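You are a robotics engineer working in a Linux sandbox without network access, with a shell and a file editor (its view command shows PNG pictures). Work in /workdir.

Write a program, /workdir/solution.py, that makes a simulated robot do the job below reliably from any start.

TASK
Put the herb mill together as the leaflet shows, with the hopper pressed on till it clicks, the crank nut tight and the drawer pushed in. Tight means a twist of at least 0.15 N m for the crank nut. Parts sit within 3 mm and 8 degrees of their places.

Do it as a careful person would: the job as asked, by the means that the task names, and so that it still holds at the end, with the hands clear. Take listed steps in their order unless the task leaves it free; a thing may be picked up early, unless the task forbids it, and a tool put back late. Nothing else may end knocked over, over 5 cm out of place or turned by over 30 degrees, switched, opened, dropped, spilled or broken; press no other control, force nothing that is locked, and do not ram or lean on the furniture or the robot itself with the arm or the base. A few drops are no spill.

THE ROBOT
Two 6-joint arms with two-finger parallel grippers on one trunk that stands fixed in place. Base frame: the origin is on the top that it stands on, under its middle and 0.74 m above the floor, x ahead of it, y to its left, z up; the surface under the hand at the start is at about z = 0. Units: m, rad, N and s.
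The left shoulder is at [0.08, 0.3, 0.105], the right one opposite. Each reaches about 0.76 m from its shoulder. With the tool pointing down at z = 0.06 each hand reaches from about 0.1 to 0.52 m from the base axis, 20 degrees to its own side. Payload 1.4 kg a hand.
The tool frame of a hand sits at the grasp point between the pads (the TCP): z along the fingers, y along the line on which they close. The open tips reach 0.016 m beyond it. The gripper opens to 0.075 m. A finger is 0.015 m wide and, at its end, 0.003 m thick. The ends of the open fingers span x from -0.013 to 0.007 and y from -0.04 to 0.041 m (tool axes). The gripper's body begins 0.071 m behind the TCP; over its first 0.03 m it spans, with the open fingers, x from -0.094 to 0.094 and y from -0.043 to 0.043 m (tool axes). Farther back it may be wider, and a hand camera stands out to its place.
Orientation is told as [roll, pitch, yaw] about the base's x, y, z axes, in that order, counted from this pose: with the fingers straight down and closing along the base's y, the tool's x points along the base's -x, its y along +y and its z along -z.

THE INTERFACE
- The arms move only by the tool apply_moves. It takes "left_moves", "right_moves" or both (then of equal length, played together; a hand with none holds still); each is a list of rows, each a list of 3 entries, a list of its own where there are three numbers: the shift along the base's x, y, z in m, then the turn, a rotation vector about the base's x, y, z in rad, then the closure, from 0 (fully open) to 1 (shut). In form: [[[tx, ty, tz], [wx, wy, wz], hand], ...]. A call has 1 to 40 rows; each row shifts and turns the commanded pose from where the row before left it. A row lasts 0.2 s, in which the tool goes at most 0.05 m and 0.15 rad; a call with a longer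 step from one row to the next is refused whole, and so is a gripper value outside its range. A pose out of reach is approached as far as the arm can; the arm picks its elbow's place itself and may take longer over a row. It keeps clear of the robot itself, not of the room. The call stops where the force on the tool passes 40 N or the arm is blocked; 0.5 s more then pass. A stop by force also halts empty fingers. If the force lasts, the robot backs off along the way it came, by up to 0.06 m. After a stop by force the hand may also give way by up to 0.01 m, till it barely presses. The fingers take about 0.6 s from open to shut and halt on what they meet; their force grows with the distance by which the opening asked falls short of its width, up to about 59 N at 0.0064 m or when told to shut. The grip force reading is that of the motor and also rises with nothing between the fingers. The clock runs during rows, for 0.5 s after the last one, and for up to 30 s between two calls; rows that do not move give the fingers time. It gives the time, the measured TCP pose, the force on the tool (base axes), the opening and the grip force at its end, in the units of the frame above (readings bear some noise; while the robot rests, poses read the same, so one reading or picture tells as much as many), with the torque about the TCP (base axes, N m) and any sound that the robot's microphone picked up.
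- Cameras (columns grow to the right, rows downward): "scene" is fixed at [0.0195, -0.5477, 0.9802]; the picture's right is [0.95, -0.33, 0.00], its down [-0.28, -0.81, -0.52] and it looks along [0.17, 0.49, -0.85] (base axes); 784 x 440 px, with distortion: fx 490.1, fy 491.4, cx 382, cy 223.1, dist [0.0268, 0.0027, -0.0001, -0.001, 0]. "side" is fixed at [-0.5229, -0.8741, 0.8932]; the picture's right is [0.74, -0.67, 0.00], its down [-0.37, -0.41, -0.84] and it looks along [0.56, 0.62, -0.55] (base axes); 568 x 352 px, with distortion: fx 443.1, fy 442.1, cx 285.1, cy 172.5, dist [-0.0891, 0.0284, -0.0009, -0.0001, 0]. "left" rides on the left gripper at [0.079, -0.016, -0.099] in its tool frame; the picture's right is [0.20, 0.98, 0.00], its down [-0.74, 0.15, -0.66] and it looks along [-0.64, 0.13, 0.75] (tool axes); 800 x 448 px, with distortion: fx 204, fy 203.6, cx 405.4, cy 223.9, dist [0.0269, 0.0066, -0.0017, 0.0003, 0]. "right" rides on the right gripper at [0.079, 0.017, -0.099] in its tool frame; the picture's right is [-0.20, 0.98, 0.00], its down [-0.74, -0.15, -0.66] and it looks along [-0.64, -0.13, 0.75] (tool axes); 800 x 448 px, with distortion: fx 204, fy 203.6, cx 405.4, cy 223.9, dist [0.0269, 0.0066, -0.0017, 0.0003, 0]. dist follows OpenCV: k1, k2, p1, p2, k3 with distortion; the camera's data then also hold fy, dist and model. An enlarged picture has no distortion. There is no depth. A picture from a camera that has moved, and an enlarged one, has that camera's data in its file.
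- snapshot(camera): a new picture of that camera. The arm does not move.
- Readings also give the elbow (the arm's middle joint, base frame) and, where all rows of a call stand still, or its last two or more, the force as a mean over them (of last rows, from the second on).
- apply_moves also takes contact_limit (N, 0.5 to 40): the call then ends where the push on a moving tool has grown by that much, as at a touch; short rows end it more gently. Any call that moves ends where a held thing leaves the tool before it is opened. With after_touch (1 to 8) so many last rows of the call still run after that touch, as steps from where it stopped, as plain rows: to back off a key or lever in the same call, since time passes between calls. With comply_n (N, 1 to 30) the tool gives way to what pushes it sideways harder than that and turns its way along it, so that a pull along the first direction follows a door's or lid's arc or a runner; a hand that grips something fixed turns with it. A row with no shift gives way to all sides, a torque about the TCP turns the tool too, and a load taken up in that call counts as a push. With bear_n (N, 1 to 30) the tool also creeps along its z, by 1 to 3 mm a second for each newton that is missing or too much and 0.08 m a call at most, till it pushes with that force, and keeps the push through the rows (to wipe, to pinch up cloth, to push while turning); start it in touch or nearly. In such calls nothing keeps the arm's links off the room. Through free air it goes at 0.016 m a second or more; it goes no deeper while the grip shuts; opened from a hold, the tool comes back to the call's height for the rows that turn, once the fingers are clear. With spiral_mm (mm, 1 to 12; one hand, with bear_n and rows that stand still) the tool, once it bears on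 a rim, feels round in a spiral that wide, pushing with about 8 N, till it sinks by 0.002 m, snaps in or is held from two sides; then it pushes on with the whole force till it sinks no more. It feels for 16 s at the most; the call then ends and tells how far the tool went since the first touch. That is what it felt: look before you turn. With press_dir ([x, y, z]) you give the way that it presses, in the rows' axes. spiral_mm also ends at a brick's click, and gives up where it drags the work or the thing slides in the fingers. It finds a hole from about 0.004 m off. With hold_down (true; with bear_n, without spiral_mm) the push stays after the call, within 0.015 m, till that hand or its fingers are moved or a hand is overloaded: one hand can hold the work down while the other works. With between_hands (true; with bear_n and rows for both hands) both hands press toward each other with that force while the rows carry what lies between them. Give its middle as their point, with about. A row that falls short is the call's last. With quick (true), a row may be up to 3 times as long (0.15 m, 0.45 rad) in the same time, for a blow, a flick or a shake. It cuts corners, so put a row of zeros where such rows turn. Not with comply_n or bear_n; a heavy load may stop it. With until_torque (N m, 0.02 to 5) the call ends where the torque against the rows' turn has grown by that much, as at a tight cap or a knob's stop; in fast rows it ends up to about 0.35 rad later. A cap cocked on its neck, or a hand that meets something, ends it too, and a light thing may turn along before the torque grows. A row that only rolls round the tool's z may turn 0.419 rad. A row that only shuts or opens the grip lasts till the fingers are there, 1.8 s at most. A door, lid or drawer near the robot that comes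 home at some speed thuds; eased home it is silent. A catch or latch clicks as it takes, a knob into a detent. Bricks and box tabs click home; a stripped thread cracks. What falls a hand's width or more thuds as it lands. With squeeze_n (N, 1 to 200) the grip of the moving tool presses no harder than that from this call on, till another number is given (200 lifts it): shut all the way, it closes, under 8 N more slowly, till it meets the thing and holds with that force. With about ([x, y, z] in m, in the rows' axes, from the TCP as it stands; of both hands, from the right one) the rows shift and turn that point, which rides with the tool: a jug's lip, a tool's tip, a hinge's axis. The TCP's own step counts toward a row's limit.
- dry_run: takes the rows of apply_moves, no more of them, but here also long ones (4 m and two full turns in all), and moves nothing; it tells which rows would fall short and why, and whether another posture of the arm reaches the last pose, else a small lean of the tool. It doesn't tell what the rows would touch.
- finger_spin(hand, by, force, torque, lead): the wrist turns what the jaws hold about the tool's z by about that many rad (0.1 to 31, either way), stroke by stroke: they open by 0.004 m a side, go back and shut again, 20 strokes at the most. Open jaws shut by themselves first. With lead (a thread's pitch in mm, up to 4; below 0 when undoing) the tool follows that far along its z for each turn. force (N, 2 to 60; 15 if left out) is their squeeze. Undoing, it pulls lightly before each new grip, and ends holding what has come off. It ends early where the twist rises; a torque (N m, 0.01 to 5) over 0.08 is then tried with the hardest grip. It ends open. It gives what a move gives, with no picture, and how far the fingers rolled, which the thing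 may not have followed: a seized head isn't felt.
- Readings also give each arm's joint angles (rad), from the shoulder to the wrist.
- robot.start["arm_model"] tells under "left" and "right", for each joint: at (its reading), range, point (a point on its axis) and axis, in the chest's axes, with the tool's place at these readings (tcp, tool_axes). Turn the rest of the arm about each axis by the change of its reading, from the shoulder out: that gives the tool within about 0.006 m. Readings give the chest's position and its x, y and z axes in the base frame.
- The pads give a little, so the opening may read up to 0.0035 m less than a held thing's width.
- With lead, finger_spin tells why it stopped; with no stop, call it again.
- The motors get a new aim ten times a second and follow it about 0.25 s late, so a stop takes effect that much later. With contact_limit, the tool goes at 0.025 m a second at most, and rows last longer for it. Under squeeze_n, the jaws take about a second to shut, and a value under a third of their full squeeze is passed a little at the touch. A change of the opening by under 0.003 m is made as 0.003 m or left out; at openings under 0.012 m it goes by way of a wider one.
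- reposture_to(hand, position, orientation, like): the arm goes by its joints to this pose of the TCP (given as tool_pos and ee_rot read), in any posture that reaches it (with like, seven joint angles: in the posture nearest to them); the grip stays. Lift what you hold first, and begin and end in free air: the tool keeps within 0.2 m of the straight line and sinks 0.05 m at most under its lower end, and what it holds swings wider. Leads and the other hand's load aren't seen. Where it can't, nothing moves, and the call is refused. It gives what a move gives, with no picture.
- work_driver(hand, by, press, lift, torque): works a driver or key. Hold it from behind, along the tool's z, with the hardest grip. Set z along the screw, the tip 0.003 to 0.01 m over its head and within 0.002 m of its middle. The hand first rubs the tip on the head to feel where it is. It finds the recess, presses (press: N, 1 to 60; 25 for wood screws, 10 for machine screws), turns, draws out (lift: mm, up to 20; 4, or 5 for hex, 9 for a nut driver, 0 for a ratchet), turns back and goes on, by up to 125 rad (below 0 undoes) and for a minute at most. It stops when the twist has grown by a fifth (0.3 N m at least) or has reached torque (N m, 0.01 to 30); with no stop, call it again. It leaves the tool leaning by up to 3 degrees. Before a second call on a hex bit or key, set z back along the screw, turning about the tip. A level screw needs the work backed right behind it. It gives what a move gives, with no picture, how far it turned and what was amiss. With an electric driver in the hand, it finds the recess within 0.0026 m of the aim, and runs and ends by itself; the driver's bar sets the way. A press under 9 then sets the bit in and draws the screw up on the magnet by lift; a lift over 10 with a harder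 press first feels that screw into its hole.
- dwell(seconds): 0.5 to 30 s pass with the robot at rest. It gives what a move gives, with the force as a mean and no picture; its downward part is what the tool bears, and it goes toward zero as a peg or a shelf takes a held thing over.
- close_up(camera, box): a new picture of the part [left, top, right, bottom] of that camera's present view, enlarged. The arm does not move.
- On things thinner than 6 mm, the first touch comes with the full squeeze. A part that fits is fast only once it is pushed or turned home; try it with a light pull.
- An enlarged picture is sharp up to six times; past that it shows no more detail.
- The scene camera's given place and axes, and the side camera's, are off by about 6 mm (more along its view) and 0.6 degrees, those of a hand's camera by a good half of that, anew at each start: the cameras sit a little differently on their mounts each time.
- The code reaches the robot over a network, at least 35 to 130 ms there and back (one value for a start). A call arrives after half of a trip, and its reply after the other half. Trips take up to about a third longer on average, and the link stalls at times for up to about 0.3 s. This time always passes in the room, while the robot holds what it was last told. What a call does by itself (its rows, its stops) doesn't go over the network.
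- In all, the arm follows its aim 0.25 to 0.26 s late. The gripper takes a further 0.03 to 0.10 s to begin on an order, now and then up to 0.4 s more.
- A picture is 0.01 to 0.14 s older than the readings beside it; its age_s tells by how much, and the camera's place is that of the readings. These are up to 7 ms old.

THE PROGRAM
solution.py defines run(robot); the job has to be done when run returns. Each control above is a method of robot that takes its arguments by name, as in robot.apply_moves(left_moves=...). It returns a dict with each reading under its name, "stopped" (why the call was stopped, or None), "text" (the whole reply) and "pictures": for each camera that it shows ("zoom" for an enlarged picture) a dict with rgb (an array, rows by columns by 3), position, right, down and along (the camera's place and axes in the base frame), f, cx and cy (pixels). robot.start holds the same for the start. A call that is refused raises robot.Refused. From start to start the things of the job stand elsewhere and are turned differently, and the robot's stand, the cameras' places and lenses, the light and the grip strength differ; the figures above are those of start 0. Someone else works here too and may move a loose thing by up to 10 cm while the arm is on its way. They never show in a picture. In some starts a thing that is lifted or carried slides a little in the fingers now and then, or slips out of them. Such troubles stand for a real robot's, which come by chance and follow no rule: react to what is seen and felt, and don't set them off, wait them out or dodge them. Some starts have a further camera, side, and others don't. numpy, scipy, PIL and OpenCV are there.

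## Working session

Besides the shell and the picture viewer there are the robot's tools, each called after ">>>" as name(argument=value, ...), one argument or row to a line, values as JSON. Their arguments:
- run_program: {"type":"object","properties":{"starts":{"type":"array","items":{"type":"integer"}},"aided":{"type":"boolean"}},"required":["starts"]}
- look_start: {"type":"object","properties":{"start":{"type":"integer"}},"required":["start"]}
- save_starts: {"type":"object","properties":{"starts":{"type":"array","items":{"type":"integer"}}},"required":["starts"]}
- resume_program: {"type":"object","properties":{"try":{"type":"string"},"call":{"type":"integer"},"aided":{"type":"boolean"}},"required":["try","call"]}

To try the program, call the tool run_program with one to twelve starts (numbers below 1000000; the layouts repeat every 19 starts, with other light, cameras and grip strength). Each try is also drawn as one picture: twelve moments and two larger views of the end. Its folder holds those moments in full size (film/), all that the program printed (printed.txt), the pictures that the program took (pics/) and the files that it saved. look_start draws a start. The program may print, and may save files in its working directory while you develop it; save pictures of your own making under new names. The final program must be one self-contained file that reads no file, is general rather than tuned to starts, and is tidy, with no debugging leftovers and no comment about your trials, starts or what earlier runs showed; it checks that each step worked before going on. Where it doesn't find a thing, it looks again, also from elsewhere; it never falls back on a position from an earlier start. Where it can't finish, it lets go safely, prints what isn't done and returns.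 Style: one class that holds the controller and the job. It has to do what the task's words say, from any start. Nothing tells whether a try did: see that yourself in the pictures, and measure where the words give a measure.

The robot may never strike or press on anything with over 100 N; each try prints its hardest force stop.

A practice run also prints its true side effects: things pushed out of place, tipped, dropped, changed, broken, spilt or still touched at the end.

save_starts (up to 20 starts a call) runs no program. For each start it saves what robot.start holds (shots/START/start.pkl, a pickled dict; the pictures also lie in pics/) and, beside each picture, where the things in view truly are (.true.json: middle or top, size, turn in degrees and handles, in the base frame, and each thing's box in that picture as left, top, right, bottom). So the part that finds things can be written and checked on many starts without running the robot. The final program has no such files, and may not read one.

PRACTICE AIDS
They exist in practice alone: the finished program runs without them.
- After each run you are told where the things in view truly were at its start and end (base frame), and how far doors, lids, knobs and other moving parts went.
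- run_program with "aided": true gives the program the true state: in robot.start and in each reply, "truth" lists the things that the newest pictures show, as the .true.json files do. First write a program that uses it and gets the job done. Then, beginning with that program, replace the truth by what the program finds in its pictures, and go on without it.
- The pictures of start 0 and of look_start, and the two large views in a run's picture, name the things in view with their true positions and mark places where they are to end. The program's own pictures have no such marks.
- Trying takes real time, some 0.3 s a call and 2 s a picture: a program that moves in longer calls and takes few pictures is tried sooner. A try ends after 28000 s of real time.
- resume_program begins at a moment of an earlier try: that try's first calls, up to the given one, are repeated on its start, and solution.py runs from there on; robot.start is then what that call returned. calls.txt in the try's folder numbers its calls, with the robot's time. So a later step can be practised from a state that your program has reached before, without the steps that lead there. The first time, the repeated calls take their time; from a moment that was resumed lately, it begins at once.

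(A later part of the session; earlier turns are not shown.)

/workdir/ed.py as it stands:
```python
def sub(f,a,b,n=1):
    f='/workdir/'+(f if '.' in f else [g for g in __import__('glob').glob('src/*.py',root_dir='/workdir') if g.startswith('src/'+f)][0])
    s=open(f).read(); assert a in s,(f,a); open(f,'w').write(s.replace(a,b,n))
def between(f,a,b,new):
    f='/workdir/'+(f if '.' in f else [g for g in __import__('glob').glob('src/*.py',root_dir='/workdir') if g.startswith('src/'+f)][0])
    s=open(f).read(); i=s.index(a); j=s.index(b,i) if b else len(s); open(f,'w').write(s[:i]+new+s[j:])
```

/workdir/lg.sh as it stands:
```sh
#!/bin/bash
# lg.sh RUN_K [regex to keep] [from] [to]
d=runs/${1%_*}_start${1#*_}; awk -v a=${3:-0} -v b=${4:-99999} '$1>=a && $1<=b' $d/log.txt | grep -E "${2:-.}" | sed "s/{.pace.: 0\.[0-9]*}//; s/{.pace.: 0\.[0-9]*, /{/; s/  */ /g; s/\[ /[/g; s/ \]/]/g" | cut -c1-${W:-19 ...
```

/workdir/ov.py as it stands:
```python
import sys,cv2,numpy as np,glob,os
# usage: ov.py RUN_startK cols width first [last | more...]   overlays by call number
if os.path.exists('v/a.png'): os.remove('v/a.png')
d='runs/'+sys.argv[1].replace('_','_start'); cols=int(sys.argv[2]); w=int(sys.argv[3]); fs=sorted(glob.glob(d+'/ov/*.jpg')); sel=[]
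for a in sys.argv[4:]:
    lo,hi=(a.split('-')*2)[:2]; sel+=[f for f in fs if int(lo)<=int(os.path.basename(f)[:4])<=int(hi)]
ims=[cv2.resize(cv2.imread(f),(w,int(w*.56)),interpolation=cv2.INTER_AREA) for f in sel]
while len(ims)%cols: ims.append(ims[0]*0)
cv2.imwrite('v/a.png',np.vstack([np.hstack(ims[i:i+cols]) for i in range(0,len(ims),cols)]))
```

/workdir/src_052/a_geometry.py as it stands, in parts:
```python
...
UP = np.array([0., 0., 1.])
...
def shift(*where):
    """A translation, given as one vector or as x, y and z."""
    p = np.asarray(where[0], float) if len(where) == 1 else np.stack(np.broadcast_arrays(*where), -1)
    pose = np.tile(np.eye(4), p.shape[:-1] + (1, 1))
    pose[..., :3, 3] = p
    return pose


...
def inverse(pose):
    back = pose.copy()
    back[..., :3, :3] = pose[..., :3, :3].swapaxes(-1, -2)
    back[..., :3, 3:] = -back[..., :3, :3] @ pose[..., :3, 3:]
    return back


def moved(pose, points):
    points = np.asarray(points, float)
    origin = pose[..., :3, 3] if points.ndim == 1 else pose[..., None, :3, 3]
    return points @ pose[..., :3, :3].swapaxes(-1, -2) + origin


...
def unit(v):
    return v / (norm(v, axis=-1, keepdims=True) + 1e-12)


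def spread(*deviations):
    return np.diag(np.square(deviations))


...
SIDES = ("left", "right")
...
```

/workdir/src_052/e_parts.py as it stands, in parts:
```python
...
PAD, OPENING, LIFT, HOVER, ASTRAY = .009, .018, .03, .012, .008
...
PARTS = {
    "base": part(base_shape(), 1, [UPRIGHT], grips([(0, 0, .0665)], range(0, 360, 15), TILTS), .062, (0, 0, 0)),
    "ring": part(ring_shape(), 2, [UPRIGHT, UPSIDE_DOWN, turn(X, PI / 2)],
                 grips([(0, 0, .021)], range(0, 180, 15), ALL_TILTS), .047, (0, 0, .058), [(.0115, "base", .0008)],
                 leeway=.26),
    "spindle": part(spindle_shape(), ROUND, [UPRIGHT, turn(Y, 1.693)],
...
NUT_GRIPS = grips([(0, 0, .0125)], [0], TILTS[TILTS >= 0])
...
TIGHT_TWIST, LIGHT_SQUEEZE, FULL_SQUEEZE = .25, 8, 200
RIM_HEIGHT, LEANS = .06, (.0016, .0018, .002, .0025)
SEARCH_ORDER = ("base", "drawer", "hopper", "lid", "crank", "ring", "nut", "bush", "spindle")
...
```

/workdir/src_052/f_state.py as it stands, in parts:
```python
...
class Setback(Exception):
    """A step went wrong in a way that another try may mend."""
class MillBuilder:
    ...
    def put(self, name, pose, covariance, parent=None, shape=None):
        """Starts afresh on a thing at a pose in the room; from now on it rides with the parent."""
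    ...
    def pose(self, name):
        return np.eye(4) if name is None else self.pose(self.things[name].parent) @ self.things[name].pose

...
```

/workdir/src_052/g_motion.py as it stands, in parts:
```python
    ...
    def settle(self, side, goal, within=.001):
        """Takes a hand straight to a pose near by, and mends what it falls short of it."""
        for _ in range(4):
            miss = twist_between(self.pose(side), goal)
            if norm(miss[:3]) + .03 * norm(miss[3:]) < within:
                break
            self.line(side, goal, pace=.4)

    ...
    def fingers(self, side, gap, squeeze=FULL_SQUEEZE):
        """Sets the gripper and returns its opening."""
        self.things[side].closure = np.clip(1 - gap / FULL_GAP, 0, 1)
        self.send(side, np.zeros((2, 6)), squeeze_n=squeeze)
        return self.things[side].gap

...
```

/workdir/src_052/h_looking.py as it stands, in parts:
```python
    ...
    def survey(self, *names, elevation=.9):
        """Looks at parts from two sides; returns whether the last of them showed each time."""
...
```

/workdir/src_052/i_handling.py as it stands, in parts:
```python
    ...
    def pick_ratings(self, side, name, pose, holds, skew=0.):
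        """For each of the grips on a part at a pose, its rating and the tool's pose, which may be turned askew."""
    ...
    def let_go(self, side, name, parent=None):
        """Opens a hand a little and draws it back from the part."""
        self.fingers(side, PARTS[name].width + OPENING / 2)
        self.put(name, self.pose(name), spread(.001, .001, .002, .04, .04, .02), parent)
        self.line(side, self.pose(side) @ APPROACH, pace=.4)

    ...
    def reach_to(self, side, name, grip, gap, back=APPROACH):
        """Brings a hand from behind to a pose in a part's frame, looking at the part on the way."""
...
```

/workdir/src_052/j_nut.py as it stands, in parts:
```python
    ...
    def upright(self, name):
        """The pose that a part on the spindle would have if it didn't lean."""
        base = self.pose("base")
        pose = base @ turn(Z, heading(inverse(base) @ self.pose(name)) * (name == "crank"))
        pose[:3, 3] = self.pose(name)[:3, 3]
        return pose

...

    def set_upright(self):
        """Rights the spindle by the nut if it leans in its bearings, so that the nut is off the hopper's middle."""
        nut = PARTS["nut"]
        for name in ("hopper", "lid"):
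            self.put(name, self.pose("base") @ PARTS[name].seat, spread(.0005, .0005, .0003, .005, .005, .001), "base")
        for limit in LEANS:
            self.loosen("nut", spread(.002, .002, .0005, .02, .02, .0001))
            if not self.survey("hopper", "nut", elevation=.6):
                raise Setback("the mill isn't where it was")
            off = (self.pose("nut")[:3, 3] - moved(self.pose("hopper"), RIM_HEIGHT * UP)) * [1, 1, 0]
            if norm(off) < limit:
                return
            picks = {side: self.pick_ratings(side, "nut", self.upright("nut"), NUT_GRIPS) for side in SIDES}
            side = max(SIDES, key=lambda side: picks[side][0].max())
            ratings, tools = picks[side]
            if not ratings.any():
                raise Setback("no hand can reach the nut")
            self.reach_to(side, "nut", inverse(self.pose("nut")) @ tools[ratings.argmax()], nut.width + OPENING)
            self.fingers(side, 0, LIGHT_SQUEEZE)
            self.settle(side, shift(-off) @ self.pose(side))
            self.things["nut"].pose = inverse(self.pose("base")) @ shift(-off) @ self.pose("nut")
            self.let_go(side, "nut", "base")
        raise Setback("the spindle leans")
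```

>>> resume_program(
  try="052_start137",
  call=707,
  aided=true,
)

```text
start 137: the program ran to its end; ended at 1229 s after 172 calls; force stops 0; side effects: none; picture: runs/053_start137/film.png
truly, at the start (base frame, m): mill base middle [0.375, -0.005, 0.035], turned -22.0 degrees; ring burr middle [0.377, 0.412, 0.019], turned 95.0 degrees; burr spindle middle [0.22, 0.063, 0.056], turned 160.0 degrees; bearing bush middle [0.324, -0.258, 0.018], turned 132.0 degrees; hopper lid middle [0.423, -0.19, 0.019], turned -78.0 degrees; mill crank middle [0.204, -0.287, 0.025], turned 62.0 degrees; mill drawer middle [0.249, 0.26, 0.027], turned 57.0 degrees; mill hopper middle [0.452, 0.265, 0.038], turned 158.0 degrees; crank nut middle [0.401, -0.277, 0.015], turned 68.0 degrees; parts board middle [0.346, 0.258, 0.009], turned -90.0 degrees; parts board middle [0.346, -0.322, 0.004], turned -90.0 degrees; leaflet middle [0.607, -0.032, 0.133], turned -90.0 degrees
truly, at the end (base frame, m): mill base middle [0.375, -0.005, 0.035], turned -22.0 degrees; ring burr middle [0.379, 0.006, 0.07], turned -22.0 degrees; burr spindle middle [0.38, 0.006, 0.106], turned 164.0 degrees; bearing bush middle [0.379, 0.006, 0.106], turned 119.0 degrees; hopper lid middle [0.379, 0.006, 0.123], turned -16.0 degrees; mill crank middle [0.417, -0.003, 0.153], turned -14.0 degrees; mill drawer middle [0.372, -0.013, 0.031], turned -22.0 degrees; mill hopper middle [0.38, 0.006, 0.088], turned 119.0 degrees; crank nut middle [0.38, 0.006, 0.155], turned 6.0 degrees; parts board middle [0.346, -0.322, 0.004], turned -90.0 degrees; parts board middle [0.346, 0.258, 0.009], turned -90.0 degrees
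```

```bash
cd /workdir; grep -h "WAY\|SHOVE\|LEAN\|TRUE\|REPLY" runs/053_start137/log.txt | cut -c1-260
```

```text
 707    0.0 WAY [ 9.3 -3.7  0. ]
 712 1036.5 LEAN True [ 2.9  0.9 30.6] base [2.8 0.8] sd [0.3 0.4 0.3]
 712 1036.5 TRUE ('hopper', [0.38, 0.006, 0.088]) ('nut', [0.382, 0.006, 0.155]) ('lid', [0.381, 0.007, 0.123]) ('spindle', [0.381, 0.006, 0.107]) ('ring', [0.379, 0.006, 0.07]) ('bush', [0.381, 0.006, 0.106])
 729 1057.5 SHOVE [-5.1  2.  -0. ] got [-4.   0.4 -0.4] y axis [-6.2  7.9  0.1]
 735 1065.9 LEAN True [ 1.6  0.5 30.9] base [1.3 0.4] sd [0.4 0.3 0.3]
 735 1065.9 TRUE ('hopper', [0.38, 0.006, 0.088]) ('nut', [0.382, 0.006, 0.155]) ('lid', [0.38, 0.006, 0.123]) ('spindle', [0.381, 0.006, 0.107]) ('ring', [0.379, 0.006, 0.07]) ('bush', [0.38, 0.006, 0.106])
 749 1080.4 SHOVE [ 2.8 -1.1  0. ] got [0.3 0.1 0.1] y axis [-6.2  7.9 -0. ]
 754 1086.2 LEAN True [ 2.5 -0.7 30.6] base [ 2.1 -0.9] sd [0.3 0.4 0.3]
 754 1086.2 TRUE ('hopper', [0.38, 0.006, 0.088]) ('nut', [0.382, 0.005, 0.155]) ('lid', [0.38, 0.005, 0.123]) ('spindle', [0.381, 0.005, 0.107]) ('ring', [0.379, 0.006, 0.07]) ('bush', [0.38, 0.005, 0.106])
 770 1102.8 SHOVE [-5.1  2.  -0. ] got [-4.5  1.4  0.1] y axis [-6.2  7.9  0. ]
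 775 1108.8 LEAN True [ 1.8 -0.1 30.2] base [ 1.3 -0.2] sd [0.8 0.5 0.6]
 775 1108.8 TRUE ('hopper', [0.38, 0.006, 0.088]) ('nut', [0.381, 0.005, 0.155]) ('lid', [0.38, 0.006, 0.123]) ('spindle', [0.38, 0.006, 0.107]) ('ring', [0.379, 0.006, 0.07]) ('bush', [0.38, 0.006, 0.106])
 789 1123.4 SHOVE [ 2.8 -1.1  0. ] got [ 0.9  0.3 -0.2] y axis [-6.2  7.9 -0. ]
 794 1129.3 LEAN True [ 2.5 -1.1 30.4] base [ 1.9 -1.4] sd [0.3 0.4 0.3]
 794 1129.3 TRUE ('hopper', [0.38, 0.006, 0.088]) ('nut', [0.382, 0.004, 0.155]) ('lid', [0.38, 0.005, 0.123]) ('spindle', [0.381, 0.005, 0.107]) ('ring', [0.379, 0.006, 0.07]) ('bush', [0.38, 0.005, 0.106])
 808 1144.4 SHOVE [-6.5  2.6 -0. ] got [-5.   1.5  0.2] y axis [-6.1  7.9  0. ]
 814 1152.8 LEAN True [ 0.3  0.7 29.5] base [-0.4  0.4] sd [0.3 0.3 0.3]
 814 1152.8 TRUE ('hopper', [0.38, 0.006, 0.088]) ('nut', [0.38, 0.006, 0.155]) ('lid', [0.379, 0.006, 0.123]) ('spindle', [0.38, 0.006, 0.106]) ('ring', [0.379, 0.006, 0.07]) ('bush', [0.38, 0.006, 0.106])
 828 1167.5 SHOVE [ 2.8 -1.1  0. ] got [ 1.1 -0.2  0.5] y axis [-6.2  7.9 -0.1]
 833 1173.2 LEAN True [ 2.6 -0.7 30.5] base [ 1.9 -1.1] sd [0.3 0.4 0.3]
 833 1173.2 TRUE ('hopper', [0.38, 0.006, 0.088]) ('nut', [0.382, 0.005, 0.155]) ('lid', [0.38, 0.005, 0.123]) ('spindle', [0.381, 0.005, 0.107]) ('ring', [0.379, 0.006, 0.07]) ('bush', [0.38, 0.005, 0.106])
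 850 1190.7 SHOVE [-3.7  1.5 -0. ] got [-3.3  0.9 -0.3] y axis [-6.2  7.9 -0. ]
 856 1199.0 LEAN True [ 1.3  0.6 29.9] base [0.4 0.2] sd [0.3 0.3 0.3]
 856 1199.0 TRUE ('hopper', [0.38, 0.006, 0.088]) ('nut', [0.382, 0.005, 0.155]) ('lid', [0.38, 0.006, 0.123]) ('spindle', [0.381, 0.006, 0.107]) ('ring', [0.379, 0.006, 0.07]) ('bush', [0.38, 0.006, 0.106])
 872 1216.2 SHOVE [-6.5  2.6 -0. ] got [-5.6  0.2  0.4] y axis [-6.1  7.9  0. ]
 878 1224.6 LEAN True [ 0.2  1.  29.9] base [-0.7  0.7] sd [0.4 0.3 0.3]
 878 1224.6 TRUE ('hopper', [0.38, 0.006, 0.088]) ('nut', [0.38, 0.006, 0.155]) ('lid', [0.379, 0.006, 0.123]) ('spindle', [0.38, 0.006, 0.106]) ('ring', [0.379, 0.006, 0.07]) ('bush', [0.379, 0.006, 0.106])
```

```bash
cd /workdir; python3 - <<'E'
from ed import *
between('j','    def set_upright(self):',None,'''    def set_upright(self):
        """Rights the spindle by the nut if it leans in its bearings, so that the nut is off the hopper's middle.

        The crank's weight draws it some way back, so from the crank's side it is taken well past the middle.
        """
        for limit in LEANS:
            for name, play in (("hopper", .0005), ("lid", .0005), ("nut", .002)):
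                doubt = spread(play, play, .0004, 10 * play, 10 * play, .001)
                self.put(name, self.pose("base") @ PARTS[name].seat, doubt, "base")
            if not self.survey("hopper", "nut", elevation=.6):
                raise Setback("the mill isn't where it was")
            off = (self.pose("nut")[:3, 3] - moved(self.pose("hopper"), RIM_HEIGHT * UP)) * [1, 1, 0]
            if norm(off) < limit:
                return
            picks = {side: self.pick_ratings(side, "nut", self.upright("nut"), NUT_GRIPS) for side in SIDES}
            side = max(SIDES, key=lambda side: picks[side][0].max())
            ratings, tools = picks[side]
            if not ratings.any():
                raise Setback("no hand can reach the nut")
            grip, heavy = inverse(self.pose("nut")) @ tools[ratings.argmax()], self.upright("crank")[:3, X]
            self.reach_to(side, "nut", grip, PARTS["nut"].width + OPENING)
            self.fingers(side, 0, LIGHT_SQUEEZE)
            self.settle(side, shift(-off - SAG_BACK * heavy * max(0, unit(off) @ heavy)) @ self.pose(side))
            self.let_go(side, "nut", "base")
        raise Setback("the spindle leans")
''')
sub('e','RIM_HEIGHT, LEANS = .06, (.0016, .0018, .002, .0025)','RIM_HEIGHT, SAG_BACK, LEANS = .06, .0045, (.0016, .002, .0024, .0028)')
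E
W=220 ./lg.sh 052_133 'STEP|SETBACK|PLAN' ; 
```

```text
 13 13.6 STEP set_up_base
 67 145.0 STEP fit ring
 67 145.0 PLAN ring skew 0 err ? ('left', 'tilt 15', None) 0s
 112 190.3 STEP fit spindle
 112 190.3 PLAN spindle skew 0 err ? ('right', 'tilt 23', None) 0s
 164 246.3 STEP fit hopper
 164 246.3 PLAN hopper skew 0 err ? ('right', 'tilt 37', None) 0s
 225 303.7 STEP press_hopper
 240 328.7 STEP fit bush
 240 328.7 PLAN bush skew 0 err ? ('right', 'tilt 37', None) 0s
 298 376.6 STEP fit lid
 298 376.6 PLAN lid skew 0 err ? ('right', 'tilt 30', None) 0s
 412 478.1 SETBACK fit lid Setback("the lid won't go in") ['fit', 'insert', 'pass_gate']
 433 531.1 STEP fit lid
 433 531.1 PLAN lid skew 0 err ? ('right', 'tilt 30', None) 0s
 534 626.1 STEP fit crank
 540 632.9 PLAN crank skew 0 err ? ('left', 'tilt 30', None) 0s
 592 684.8 STEP fit nut
 592 684.8 PLAN nut skew 0 err ? ('right', 'tilt 28', None) 0s
 627 725.3 STEP tighten_nut
 783 1140.5 STEP press_hopper
 783 1140.5 STEP fit drawer
 783 1140.5 PLAN drawer skew 0 err ? ('left', 'tilt 1', (array([157.8, -53.1, -0.]), 'z1.0')) 0s
 806 1189.1 PLAN drawer skew 0 err ? ('right', 'tilt 7', None) 0s
 848 1232.0 STEP push_drawer
 863 1254.0 STEP set_upright
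 929 1353.8 STEP press_hopper
```

```bash
cd /workdir; W=200 ./lg.sh 052_133 'WATCH' 298 535 | cut -c1-200
```

```text
 319 405.9 WATCH lid h 61.7 -> 67.3 aside 3.2 off [3. 0.4 5.6 -7.3 8.5 -1.4] sd [0.4 0.4 0.3 7.7 7.3 55.2] gap 23.9 tip [-1.2 -1. 161.9] yaw -90
 322 408.1 WATCH lid h 52.7 -> 50.8 aside 1.0 off [0.2 -0.9 -1.9 -3.3 4.7 -0.5] sd [0.3 0.3 0.3 6.8 6.7 55.3] gap 23.9 tip [-1.5 -1.1 161.9] yaw -90
 325 409.6 WATCH lid h 43.7 -> 42.3 aside 0.9 off [-0.6 0.3 -1.4 -3.4 6.3 0.3] sd [0.5 0.7 0.5 7.9 7.3 55.6] gap 23.9 tip [-1.5 -1.2 161.9] yaw -90
 328 411.1 WATCH lid h 33.2 -> 33.6 aside 8.8 off [-8.3 -2.8 0.4 1.5 0.7 1.2] sd [1.6 2.5 1.8 22.3 17.2 61.3] gap 23.9 tip [-0.6 6.8 161.1] yaw -90
 331 412.9 WATCH lid h 33.2 -> 32.8 aside 2.9 off [-2.7 -0.4 -0.4 3. 10.4 4.1] sd [1.6 2.4 1.6 22. 16.3 61.5] gap 23.9 tip [-0.3 6.8 161.] yaw -90
 334 414.6 WATCH lid h 33.2 -> 32.9 aside 2.7 off [-2.4 -0.5 -0.3 2. 9. 6.5] sd [1.5 2.2 1.5 21.8 15.8 61.7] gap 23.9 tip [-0.4 7. 161.1] yaw -90
 337 416.1 WATCH lid h 33.2 -> 32.8 aside 2.6 off [-2.1 -1. -0.3 0.2 9.9 8.3] sd [1.4 2.1 1.5 21.7 15.7 62.] gap 23.9 tip [-0.9 7.1 161.2] yaw -90
 340 417.8 WATCH lid h 24.2 -> 20.4 aside 4.7 off [-4.1 -1.6 -3.8 -0.4 12.2 5.] sd [0.5 0.3 0.4 5.7 7.2 62.3] gap 23.9 tip [-1.6 7.1 161.] yaw -90
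 343 419.5 WATCH lid h 21.7 -> 19.9 aside 4.3 off [-3.8 -1.3 -1.8 0.2 12.5 3.9] sd [0.4 0.3 0.3 5.3 6.9 62.5] gap 23.9 tip [-1.6 7. 161.1] yaw -90
 346 421.1 WATCH lid h 23.7 -> 19.9 aside 4.4 off [-3.8 -1.5 -3.8 -8.7 16.8 3.1] sd [0.4 0.3 0.3 5.5 6.9 62.8] gap 23.9 tip [-1.9 7.1 161.2] yaw -90
 349 422.7 WATCH lid h 25.7 -> 21.0 aside 4.1 off [-3.4 -1.4 -4.7 -11.1 18.8 2.7] sd [0.4 0.2 0.3 5.8 7. 63.] gap 23.9 tip [-1.8 6.8 161.3] yaw -90
 352 424.5 WATCH lid h 27.7 -> 23.2 aside 3.6 off [-2.9 -1.3 -4.5 -10.8 17.3 2.5] sd [0.5 0.3 0.3 6. 7.4 63.3] gap 23.9 tip [-1.9 6.4 161.3] yaw -90
 355 426.5 WATCH lid h 12.7 -> 18.9 aside 2.7 off [-2.4 -1. 6.2 4.3 -0.8 0.9] sd [0.5 0.3 0.4 5. 6.8 63.6] gap 23.9 tip [-1.7 6. 161.4] yaw -90
 358 433.1 WATCH lid h 11.7 -> 18.8 aside 2.9 off [-2.6 -0.9 7.1 1. 1. 5.] sd [0.6 0.3 0.4 4.8 6.5 63.8] gap 23.9 tip [-1.7 5.8 161.5] yaw -90
 361 434.6 WATCH lid h 23.8 -> 19.2 aside 3.8 off [-3.1 -1.3 -4.6 -11.3 17.2 3.8] sd [0.6 0.3 0.4 5.2 6.9 64.] gap 23.9 tip [-2. 5.9 161.5] yaw -90
 364 436.4 WATCH lid h 25.8 -> 22.6 aside 3.5 off [-2.8 -1.2 -3.2 -8.4 17. 1.] sd [0.4 0.2 0.3 5.4 6.8 64.3] gap 23.9 tip [-1.8 5.6 161.5] yaw -90
 367 438.0 WATCH lid h 27.8 -> 25.0 aside 3.3 off [-2.7 -1.1 -2.8 -7.3 16.7 -0.7] sd [0.5 0.2 0.3 5.8 7.1 64.5] gap 23.9 tip [-2. 5.3 161.5] yaw -90
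 370 439.6 WATCH lid h 29.8 -> 25.9 aside 3.0 off [-2.4 -1.1 -3.9 -7.3 15.4 2.4] sd [0.5 0.3 0.3 6.3 7.5 64.7] gap 23.9 tip [-1.8 5. 161.5] yaw -90
 373 441.5 WATCH lid h 12.7 -> 18.5 aside 2.5 off [-2.2 -0.7 5.8 4.1 6.7 4.2] sd [0.5 0.3 0.3 5. 6.6 64.9] gap 23.9 tip [-2. 4.1 161.6] yaw -90
 376 448.1 WATCH lid h 11.7 -> 18.5 aside 2.2 off [-1.9 -0.5 6.8 6.4 -9.4 6.9] sd [0.5 0.3 0.4 4.8 6.4 65.1] gap 23.9 tip [-2.2 4.1 161.6] yaw -90
 379 449.6 WATCH lid h 23.7 -> 18.6 aside 2.7 off [-2.2 -0.9 -5.1 -11. 11.9 6.3] sd [0.6 0.3 0.4 5.2 6.8 65.3] gap 23.9 tip [-2.4 4. 161.6] yaw -90
 382 451.3 WATCH lid h 25.7 -> 21.5 aside 2.5 off [-2. -0.8 -4.2 -11.4 14. 1.9] sd [0.4 0.2 0.3 5.7 6.9 65.6] gap 23.9 tip [-2.1 3.8 161.7] yaw -90
 385 452.9 WATCH lid h 27.7 -> 22.5 aside 3.6 off [-2.9 -1.6 -5.2 -9.5 13.7 -1.] sd [2. 2.6 1.9 24.6 24. 70.3] gap 23.9 tip [-2.3 5.2 160.7] yaw -90
 388 454.5 WATCH lid h 29.7 -> 31.5 aside 1.8 off [-0.2 -1.7 1.8 -2. 4.3 -0.6] sd [0.9 1.2 0.5 16.7 12.7 70.5] gap 23.9 tip [-3.3 4.8 160.3] yaw -90
 391 456.5 WATCH lid h 12.7 -> 30.2 aside 2.4 off [-0.1 -1.8 17.5 22.1 -23.8 4.3] sd [1.8 2.6 1.8 23.6 18.1 74.9] gap 23.9 tip [-4.7 4.3 159.8] yaw -90
 394 463.1 WATCH lid h 11.7 -> 29.1 aside 2.5 off [-0.3 -1.9 17.4 17.4 -20.5 6.7] sd [0.6 0.9 0.4 12.3 10.3 75.] gap 23.9 tip [-5.9 4. 159.4] yaw -90
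 397 464.9 WATCH lid h 34.1 -> 29.3 aside 3.1 off [0.3 -2.8 -4.8 -12.2 11.2 5.] sd [0.8 1.1 0.7 12.7 10.3 75.2] gap 23.9 tip [-6. 4.1 159.5] yaw -90
 400 466.6 WATCH lid h 36.1 -> 31.7 aside 2.4 off [1. -1.9 -4.4 -11.8 4.8 -1.3] sd [0.8 1.2 0.7 12.9 10.3 75.4] gap 23.9 tip [-5.9 4.3 159.5] yaw -90
 403 468.1 WATCH lid h 38.1 -> 36.9 aside 1.8 off [1. -1.3 -1.2 -8.4 2.3 -4.8] sd [0.8 1.3 0.7 13.3 10.2 75.6] gap 23.9 tip [-6. 4.2 159.6] yaw -90
 406 469.6 WATCH lid h 38.1 -> 35.5 aside 1.6 off [0.8 -1.2 -2.6 -7.3 1.7 -4.8] sd [0.9 1.3 0.7 13.6 10.4 75.8] gap 23.9 tip [-5.9 4.3 159.6] yaw -90
 409 471.5 WATCH lid h 12.7 -> 30.9 aside 2.1 off [-0.9 0.8 18.2 26.2 -27.8 -5.4] sd [0.8 1.1 0.8 10.3 9.3 79.8] gap 23.9 tip [-4.9 4.5 159.3] yaw -90
 412 478.1 WATCH lid h 11.7 -> 30.9 aside 1.3 off [-0.2 0.5 19.2 24.8 -25.4 5.9] sd [0.8 1.1 0.8 10. 9.3 83.6] gap 23.9 tip [-5.1 5. 159.5] yaw -90
 455 562.3 WATCH lid h 61.7 -> 68.9 aside 4.2 off [2.2 -3.4 7.2 -2.2 6.7 0.4] sd [0.4 0.5 0.3 8.2 7.8 67.2] gap 23.9 tip [-1.1 1.1 160.4] yaw -90
 458 564.8 WATCH lid h 52.7 -> 49.9 aside 2.2 off [-1.9 -0.1 -2.8 -0.1 13.4 -4.7] sd [0.3 0.4 0.3 7.2 6.7 67.1] gap 23.9 tip [-1.2 1.4 160.4] yaw -90
 461 566.7 WATCH lid h 54.7 -> 60.2 aside 1.0 off [-0.9 -0.2 5.5 5.1 -3.9 0.9] sd [0.3 0.4 0.2 6.9 6.4 67.] gap 23.9 tip [-1.3 1.7 160.3] yaw -90
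 464 568.7 WATCH lid h 43.7 -> 43.7 aside 1.1 off [-0.1 1. -0. 0.3 -0.1 1.4] sd [0.3 0.4 0.3 7.1 6.6 67.2] gap 23.9 tip [-1.2 1.8 160.3] yaw -90
 467 570.6 WATCH lid h 33.2 -> 32.0 aside 4.5 off [0.1 4.4 -1.2 1. -2.3 -0.4] sd [0.8 1.3 0.6 20.3 12.5 71.8] gap 23.9 tip [4.8 -0. 159.8] yaw -90
 470 572.2 WATCH lid h 33.2 -> 30.9 aside 1.1 off [0.1 0.9 -2.3 -0.2 8.8 1.5] sd [0.5 0.8 0.4 14.3 8.9 71.9] gap 23.9 tip [5. -0.7 160.1] yaw -90
 473 574.0 WATCH lid h 24.2 -> 28.2 aside 2.2 off [1.1 1.6 4. 10. -3.6 6.8] sd [0.5 0.4 0.4 6.7 6.5 72.] gap 23.9 tip [4.9 -1. 159.8] yaw -90
 476 580.7 WATCH lid h 23.2 -> 24.6 aside 4.6 off [0.8 4.2 1.4 12.8 -5.4 3.4] sd [0.5 0.4 0.4 5.8 6.2 72.2] gap 23.9 tip [5.4 -0.9 159.9] yaw -90
 479 582.6 WATCH lid h 21.7 -> 21.7 aside 2.2 off [2. -0.2 -0.1 7.1 2.5 4.2] sd [0.8 0.6 0.7 7.1 8.3 76.5] gap 23.9 tip [1.1 -0.7 163.4] yaw -90
 482 584.5 WATCH lid h 21.7 -> 19.2 aside 1.0 off [0.2 -0.9 -2.5 -3.3 5.2 2.6] sd [0.6 0.5 0.5 6.1 6.9 76.6] gap 23.9 tip [0.3 -1.2 163.1] yaw -90
 485 586.3 WATCH lid h 23.7 -> 26.6 aside 1.6 off [0.8 -1.3 2.9 -1.8 -1.5 1.8] sd [0.6 0.5 0.5 5.7 6.2 76.8] gap 23.9 tip [-0.1 -1.1 163.] yaw -90
 488 588.1 WATCH lid h 28.6 -> 27.6 aside 1.8 off [0.7 -1.4 -1. -6.8 4.9 1.7] sd [0.6 0.5 0.4 5.7 6.2 77.] gap 23.9 tip [-0.4 -1.3 163.] yaw -90
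 491 589.9 WATCH lid h 12.7 -> 17.8 aside 2.5 off [2. 0.2 5.1 17.5 -20. 2.8] sd [0.5 0.4 0.4 5.6 6.3 77.1] gap 23.9 tip [-0.5 -0.7 163.1] yaw -90
 494 596.5 WATCH lid h 11.7 -> 17.9 aside 3.1 off [2.6 0.5 6.2 17.2 -12.1 -1.1] sd [0.5 0.4 0.4 5.4 6.2 77.2] gap 23.9 tip [-0.4 -0.3 163.1] yaw -90
 497 598.0 WATCH lid h 23.7 -> 20.3 aside 1.7 off [-0.1 -1.4 -3.4 -10.9 9.9 2.1] sd [0.5 0.4 0.4 5.4 6. 77.2] gap 23.9 tip [-0.2 -0.6 163.] yaw -90
 500 599.8 WATCH lid h 25.7 -> 23.3 aside 1.5 off [-0.2 -1.3 -2.4 -6.2 4.5 1.2] sd [0.5 0.4 0.4 5.3 5.9 77.4] gap 23.9 tip [-0.5 -0.7 163.1] yaw -90
 503 601.3 WATCH lid h 27.7 -> 27.7 aside 1.4 off [-0.3 -1.2 -0. -3.4 2.2 2.1] sd [0.6 0.4 0.4 5.4 6.1 77.6] gap 23.9 tip [-0.6 -0.8 163.1] yaw -90
 506 602.9 WATCH lid h 27.7 -> 29.0 aside 7.6 off [-6.7 -3.2 1.3 1.3 -5.6 2.1] sd [1.2 2.1 1.4 16.9 12.4 81.6] gap 23.9 tip [1. 8.3 163.9] yaw -90
 509 605.5 WATCH lid h 12.7 -> 18.1 aside 2.8 off [0.9 -2.2 5.4 13.6 12.8 0.4] sd [0.7 0.6 0.6 7.8 8.2 85.4] gap 23.9 tip [-0.8 5.7 161.9] yaw -91
 512 612.1 WATCH lid h 11.7 -> 18.3 aside 2.7 off [2.4 -0.7 6.6 9.8 -6.9 -0.7] sd [0.6 0.5 0.5 6.8 6.6 85.4] gap 23.9 tip [-1.4 5.5 162.] yaw -90
 515 613.6 WATCH lid h 23.7 -> 19.9 aside 1.5 off [0.6 -1. -3.8 -15.9 9.4 1.7] sd [0.5 0.4 0.4 6.3 5.9 85.6] gap 23.9 tip [-1.9 4.9 161.9] yaw -90
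 518 615.3 WATCH lid h 25.7 -> 23.8 aside 1.0 off [0.8 0.3 -1.9 -4.1 1. 1.9] sd [0.5 0.4 0.4 6.1 5.7 85.7] gap 23.9 tip [-2.1 4.9 162.] yaw -90
 521 617.0 WATCH lid h 27.7 -> 24.2 aside 1.2 off [-0.9 0.5 -3.5 -1.8 5.8 3.] sd [0.5 0.4 0.4 6. 5.8 85.8] gap 23.9 tip [-2.5 4.4 162.1] yaw -90
 524 618.5 WATCH lid h 29.7 -> 29.3 aside 1.6 off [-1.5 -0.2 -0.4 -2.9 4.8 2.5] sd [0.5 0.4 0.4 6. 5.9 85.9] gap 23.9 tip [-2.5 4.2 162.1] yaw -90
 527 620.5 WATCH lid h 12.7 -> 12.3 aside 1.0 off [-0.6 -0.7 -0.4 -1.5 1.1 1.3] sd [0.5 0.4 0.4 6. 6. 85.9] gap 23.9 tip [-3.1 4.6 162.1] yaw -91
 530 622.2 WATCH lid h -3.0 -> 5.4 aside 1.6 off [-0.6 -1.1 8.4 11.3 -13.8 0.3] sd [0.5 0.4 0.3 6.7 6.8 85.5] gap 23.9 tip [-3.1 4.9 161.9] yaw -91
```

```bash
cd /workdir; W=200 ./lg.sh 052_133 'match' 322 341 | cut -c1-200; python3 ov.py 052_133 2 700 324 325 327 328 466 467
```

```text
 322 408.1 match left spindle score 0.71 sur 1 n 84 d [-0.9 1. 1.1 -6.1 -2.2 -0.] sd [0.6 0.7 0.4 7.2 6.7 19.8] px/mm 2.9
 322 408.1 match left lid score 0.43 sur 4 n 263 d [-0.5 2.1 0.9 0.3 -0.4 -0.1] sd [0.9 0.6 1.4 4.8 5.5 51.7] px/mm 4.0
 324 409.6 match right spindle None
 324 409.6 match right lid score 0.49 sur 0 n 273 d [-0.3 -0.2 0.2 0.2 0. -0.3] sd [0.8 0.5 0.8 9.5 14.5 51.9] px/mm 6.9
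 325 409.6 match left spindle score 0.60 sur 0 n 43 d [0.4 -0. -0.1 1.7 -4.5 0.1] sd [0.7 0.7 0.5 7.5 7.2 19.8] px/mm 3.0
 325 409.6 match left lid score 0.43 sur 1 n 260 d [-0.6 1.4 0.5 0.7 1.3 1.1] sd [0.9 0.9 1.1 5. 5.5 52.1] px/mm 3.9
 327 411.1 match right spindle None
 327 411.1 match right lid score 0.49 sur 0 n 273 d [-0.1 -0.1 0.1 0.4 -0.8 -0.1] sd [0.8 0.5 0.8 9.7 14.5 52.2] px/mm 6.8
 328 411.1 match left spindle score 0.33 sur 1 n 23 d [0.7 0.4 -0.1 6. -9.3 0.3] sd [0.6 0.7 0.5 8.3 7.7 19.8] px/mm 3.0
 328 411.1 match left spindle score 0.51 sur 4 n 35 d [4.2 0.6 -1.5 -17.6 37. -0.7] sd [3.1 3.1 3. 26.4 26.2 31.9] px/mm 2.9
 328 411.1 match left lid score 0.44 sur 2 n 255 d [0.3 1.4 0.6 0.7 -1. 1.3] sd [1. 1. 1.2 5.2 5.6 52.5] px/mm 3.8
 330 412.9 match right spindle None
 330 412.9 match right lid score 0.49 sur 0 n 273 d [-0.2 -0.1 0.1 0.1 0.2 -0.2] sd [0.8 0.5 0.8 9.7 14.5 52.5] px/mm 5.7
 331 412.9 match left spindle score 0.32 sur 0 n 27 d [0.1 -0.7 -0.4 0.1 1.5 -0.2] sd [1.4 1.9 1.8 22.5 17.3 31.9] px/mm 2.8
 331 412.9 match left spindle score 0.32 sur 3 n 25 d [-3.4 -1.4 1. 14.7 -30.7 0.1] sd [3.3 3.6 3.5 33.6 30.4 40.5] px/mm 2.8
 331 412.9 match left lid score 0.46 sur 1 n 267 d [-1.1 0.7 0.1 -1. 4.4 1.1] sd [0.9 1. 1.1 5.2 5.6 52.8] px/mm 3.6
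 333 414.6 match right spindle None
 333 414.6 match right lid score 0.48 sur 0 n 273 d [0. 0. -0. 0.9 -2. 0.] sd [0.8 0.5 0.8 9.8 14.5 52.8] px/mm 5.8
 334 414.6 match left spindle score 0.37 sur 0 n 32 d [-0.3 0. 0.3 -4.7 5.4 0.1] sd [1.3 1.8 1.6 22.1 16.4 31.9] px/mm 2.8
 334 414.6 match left lid score 0.46 sur 0 n 261 d [-0.3 0.3 0.3 -2.2 3.3 0.5] sd [0.7 0.8 0.7 4.8 5.1 53.] px/mm 3.6
 336 416.1 match right spindle None
 336 416.1 match right lid score 0.49 sur 0 n 273 d [0. 0. 0. 0.4 0. -0.1] sd [0.8 0.5 0.8 9.8 14.5 53.1] px/mm 5.8
 337 416.1 match left spindle score 0.35 sur 0 n 32 d [-0.4 0.8 0.6 -2.3 0. 0.1] sd [1.2 1.8 1.5 22. 16. 31.9] px/mm 2.8
 337 416.1 match left spindle score 0.37 sur 3 n 27 d [-4. -1. 1.5 8.2 -21.4 0.1] sd [3.2 3.5 3.4 33.3 29.7 40.5] px/mm 2.8
 337 416.1 match left lid score 0.46 sur 0 n 260 d [-0.2 0.3 0.2 -0.7 1.9 0.3] sd [0.6 0.7 0.6 4.6 5. 53.3] px/mm 3.6
 339 417.8 match right spindle score 0.52 sur 1 n 98 d [1.5 -1.2 -0.1 -12.2 -11.8 -0.3] sd [1.6 2. 1.8 22.1 16.3 32.1] px/mm 5.1
 339 417.8 match right lid score 0.50 sur 0 n 264 d [-0. 0. -0. 1.1 -0.8 -0.1] sd [0.8 0.5 0.8 9.7 14.5 53.4] px/mm 5.9
 340 417.8 match left spindle None
 340 417.8 match left lid score 0.51 sur 2 n 254 d [0.2 0.3 0.8 1.4 -2.1 1.] sd [0.7 0.8 0.8 4.9 5. 53.7] px/mm 3.7
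```

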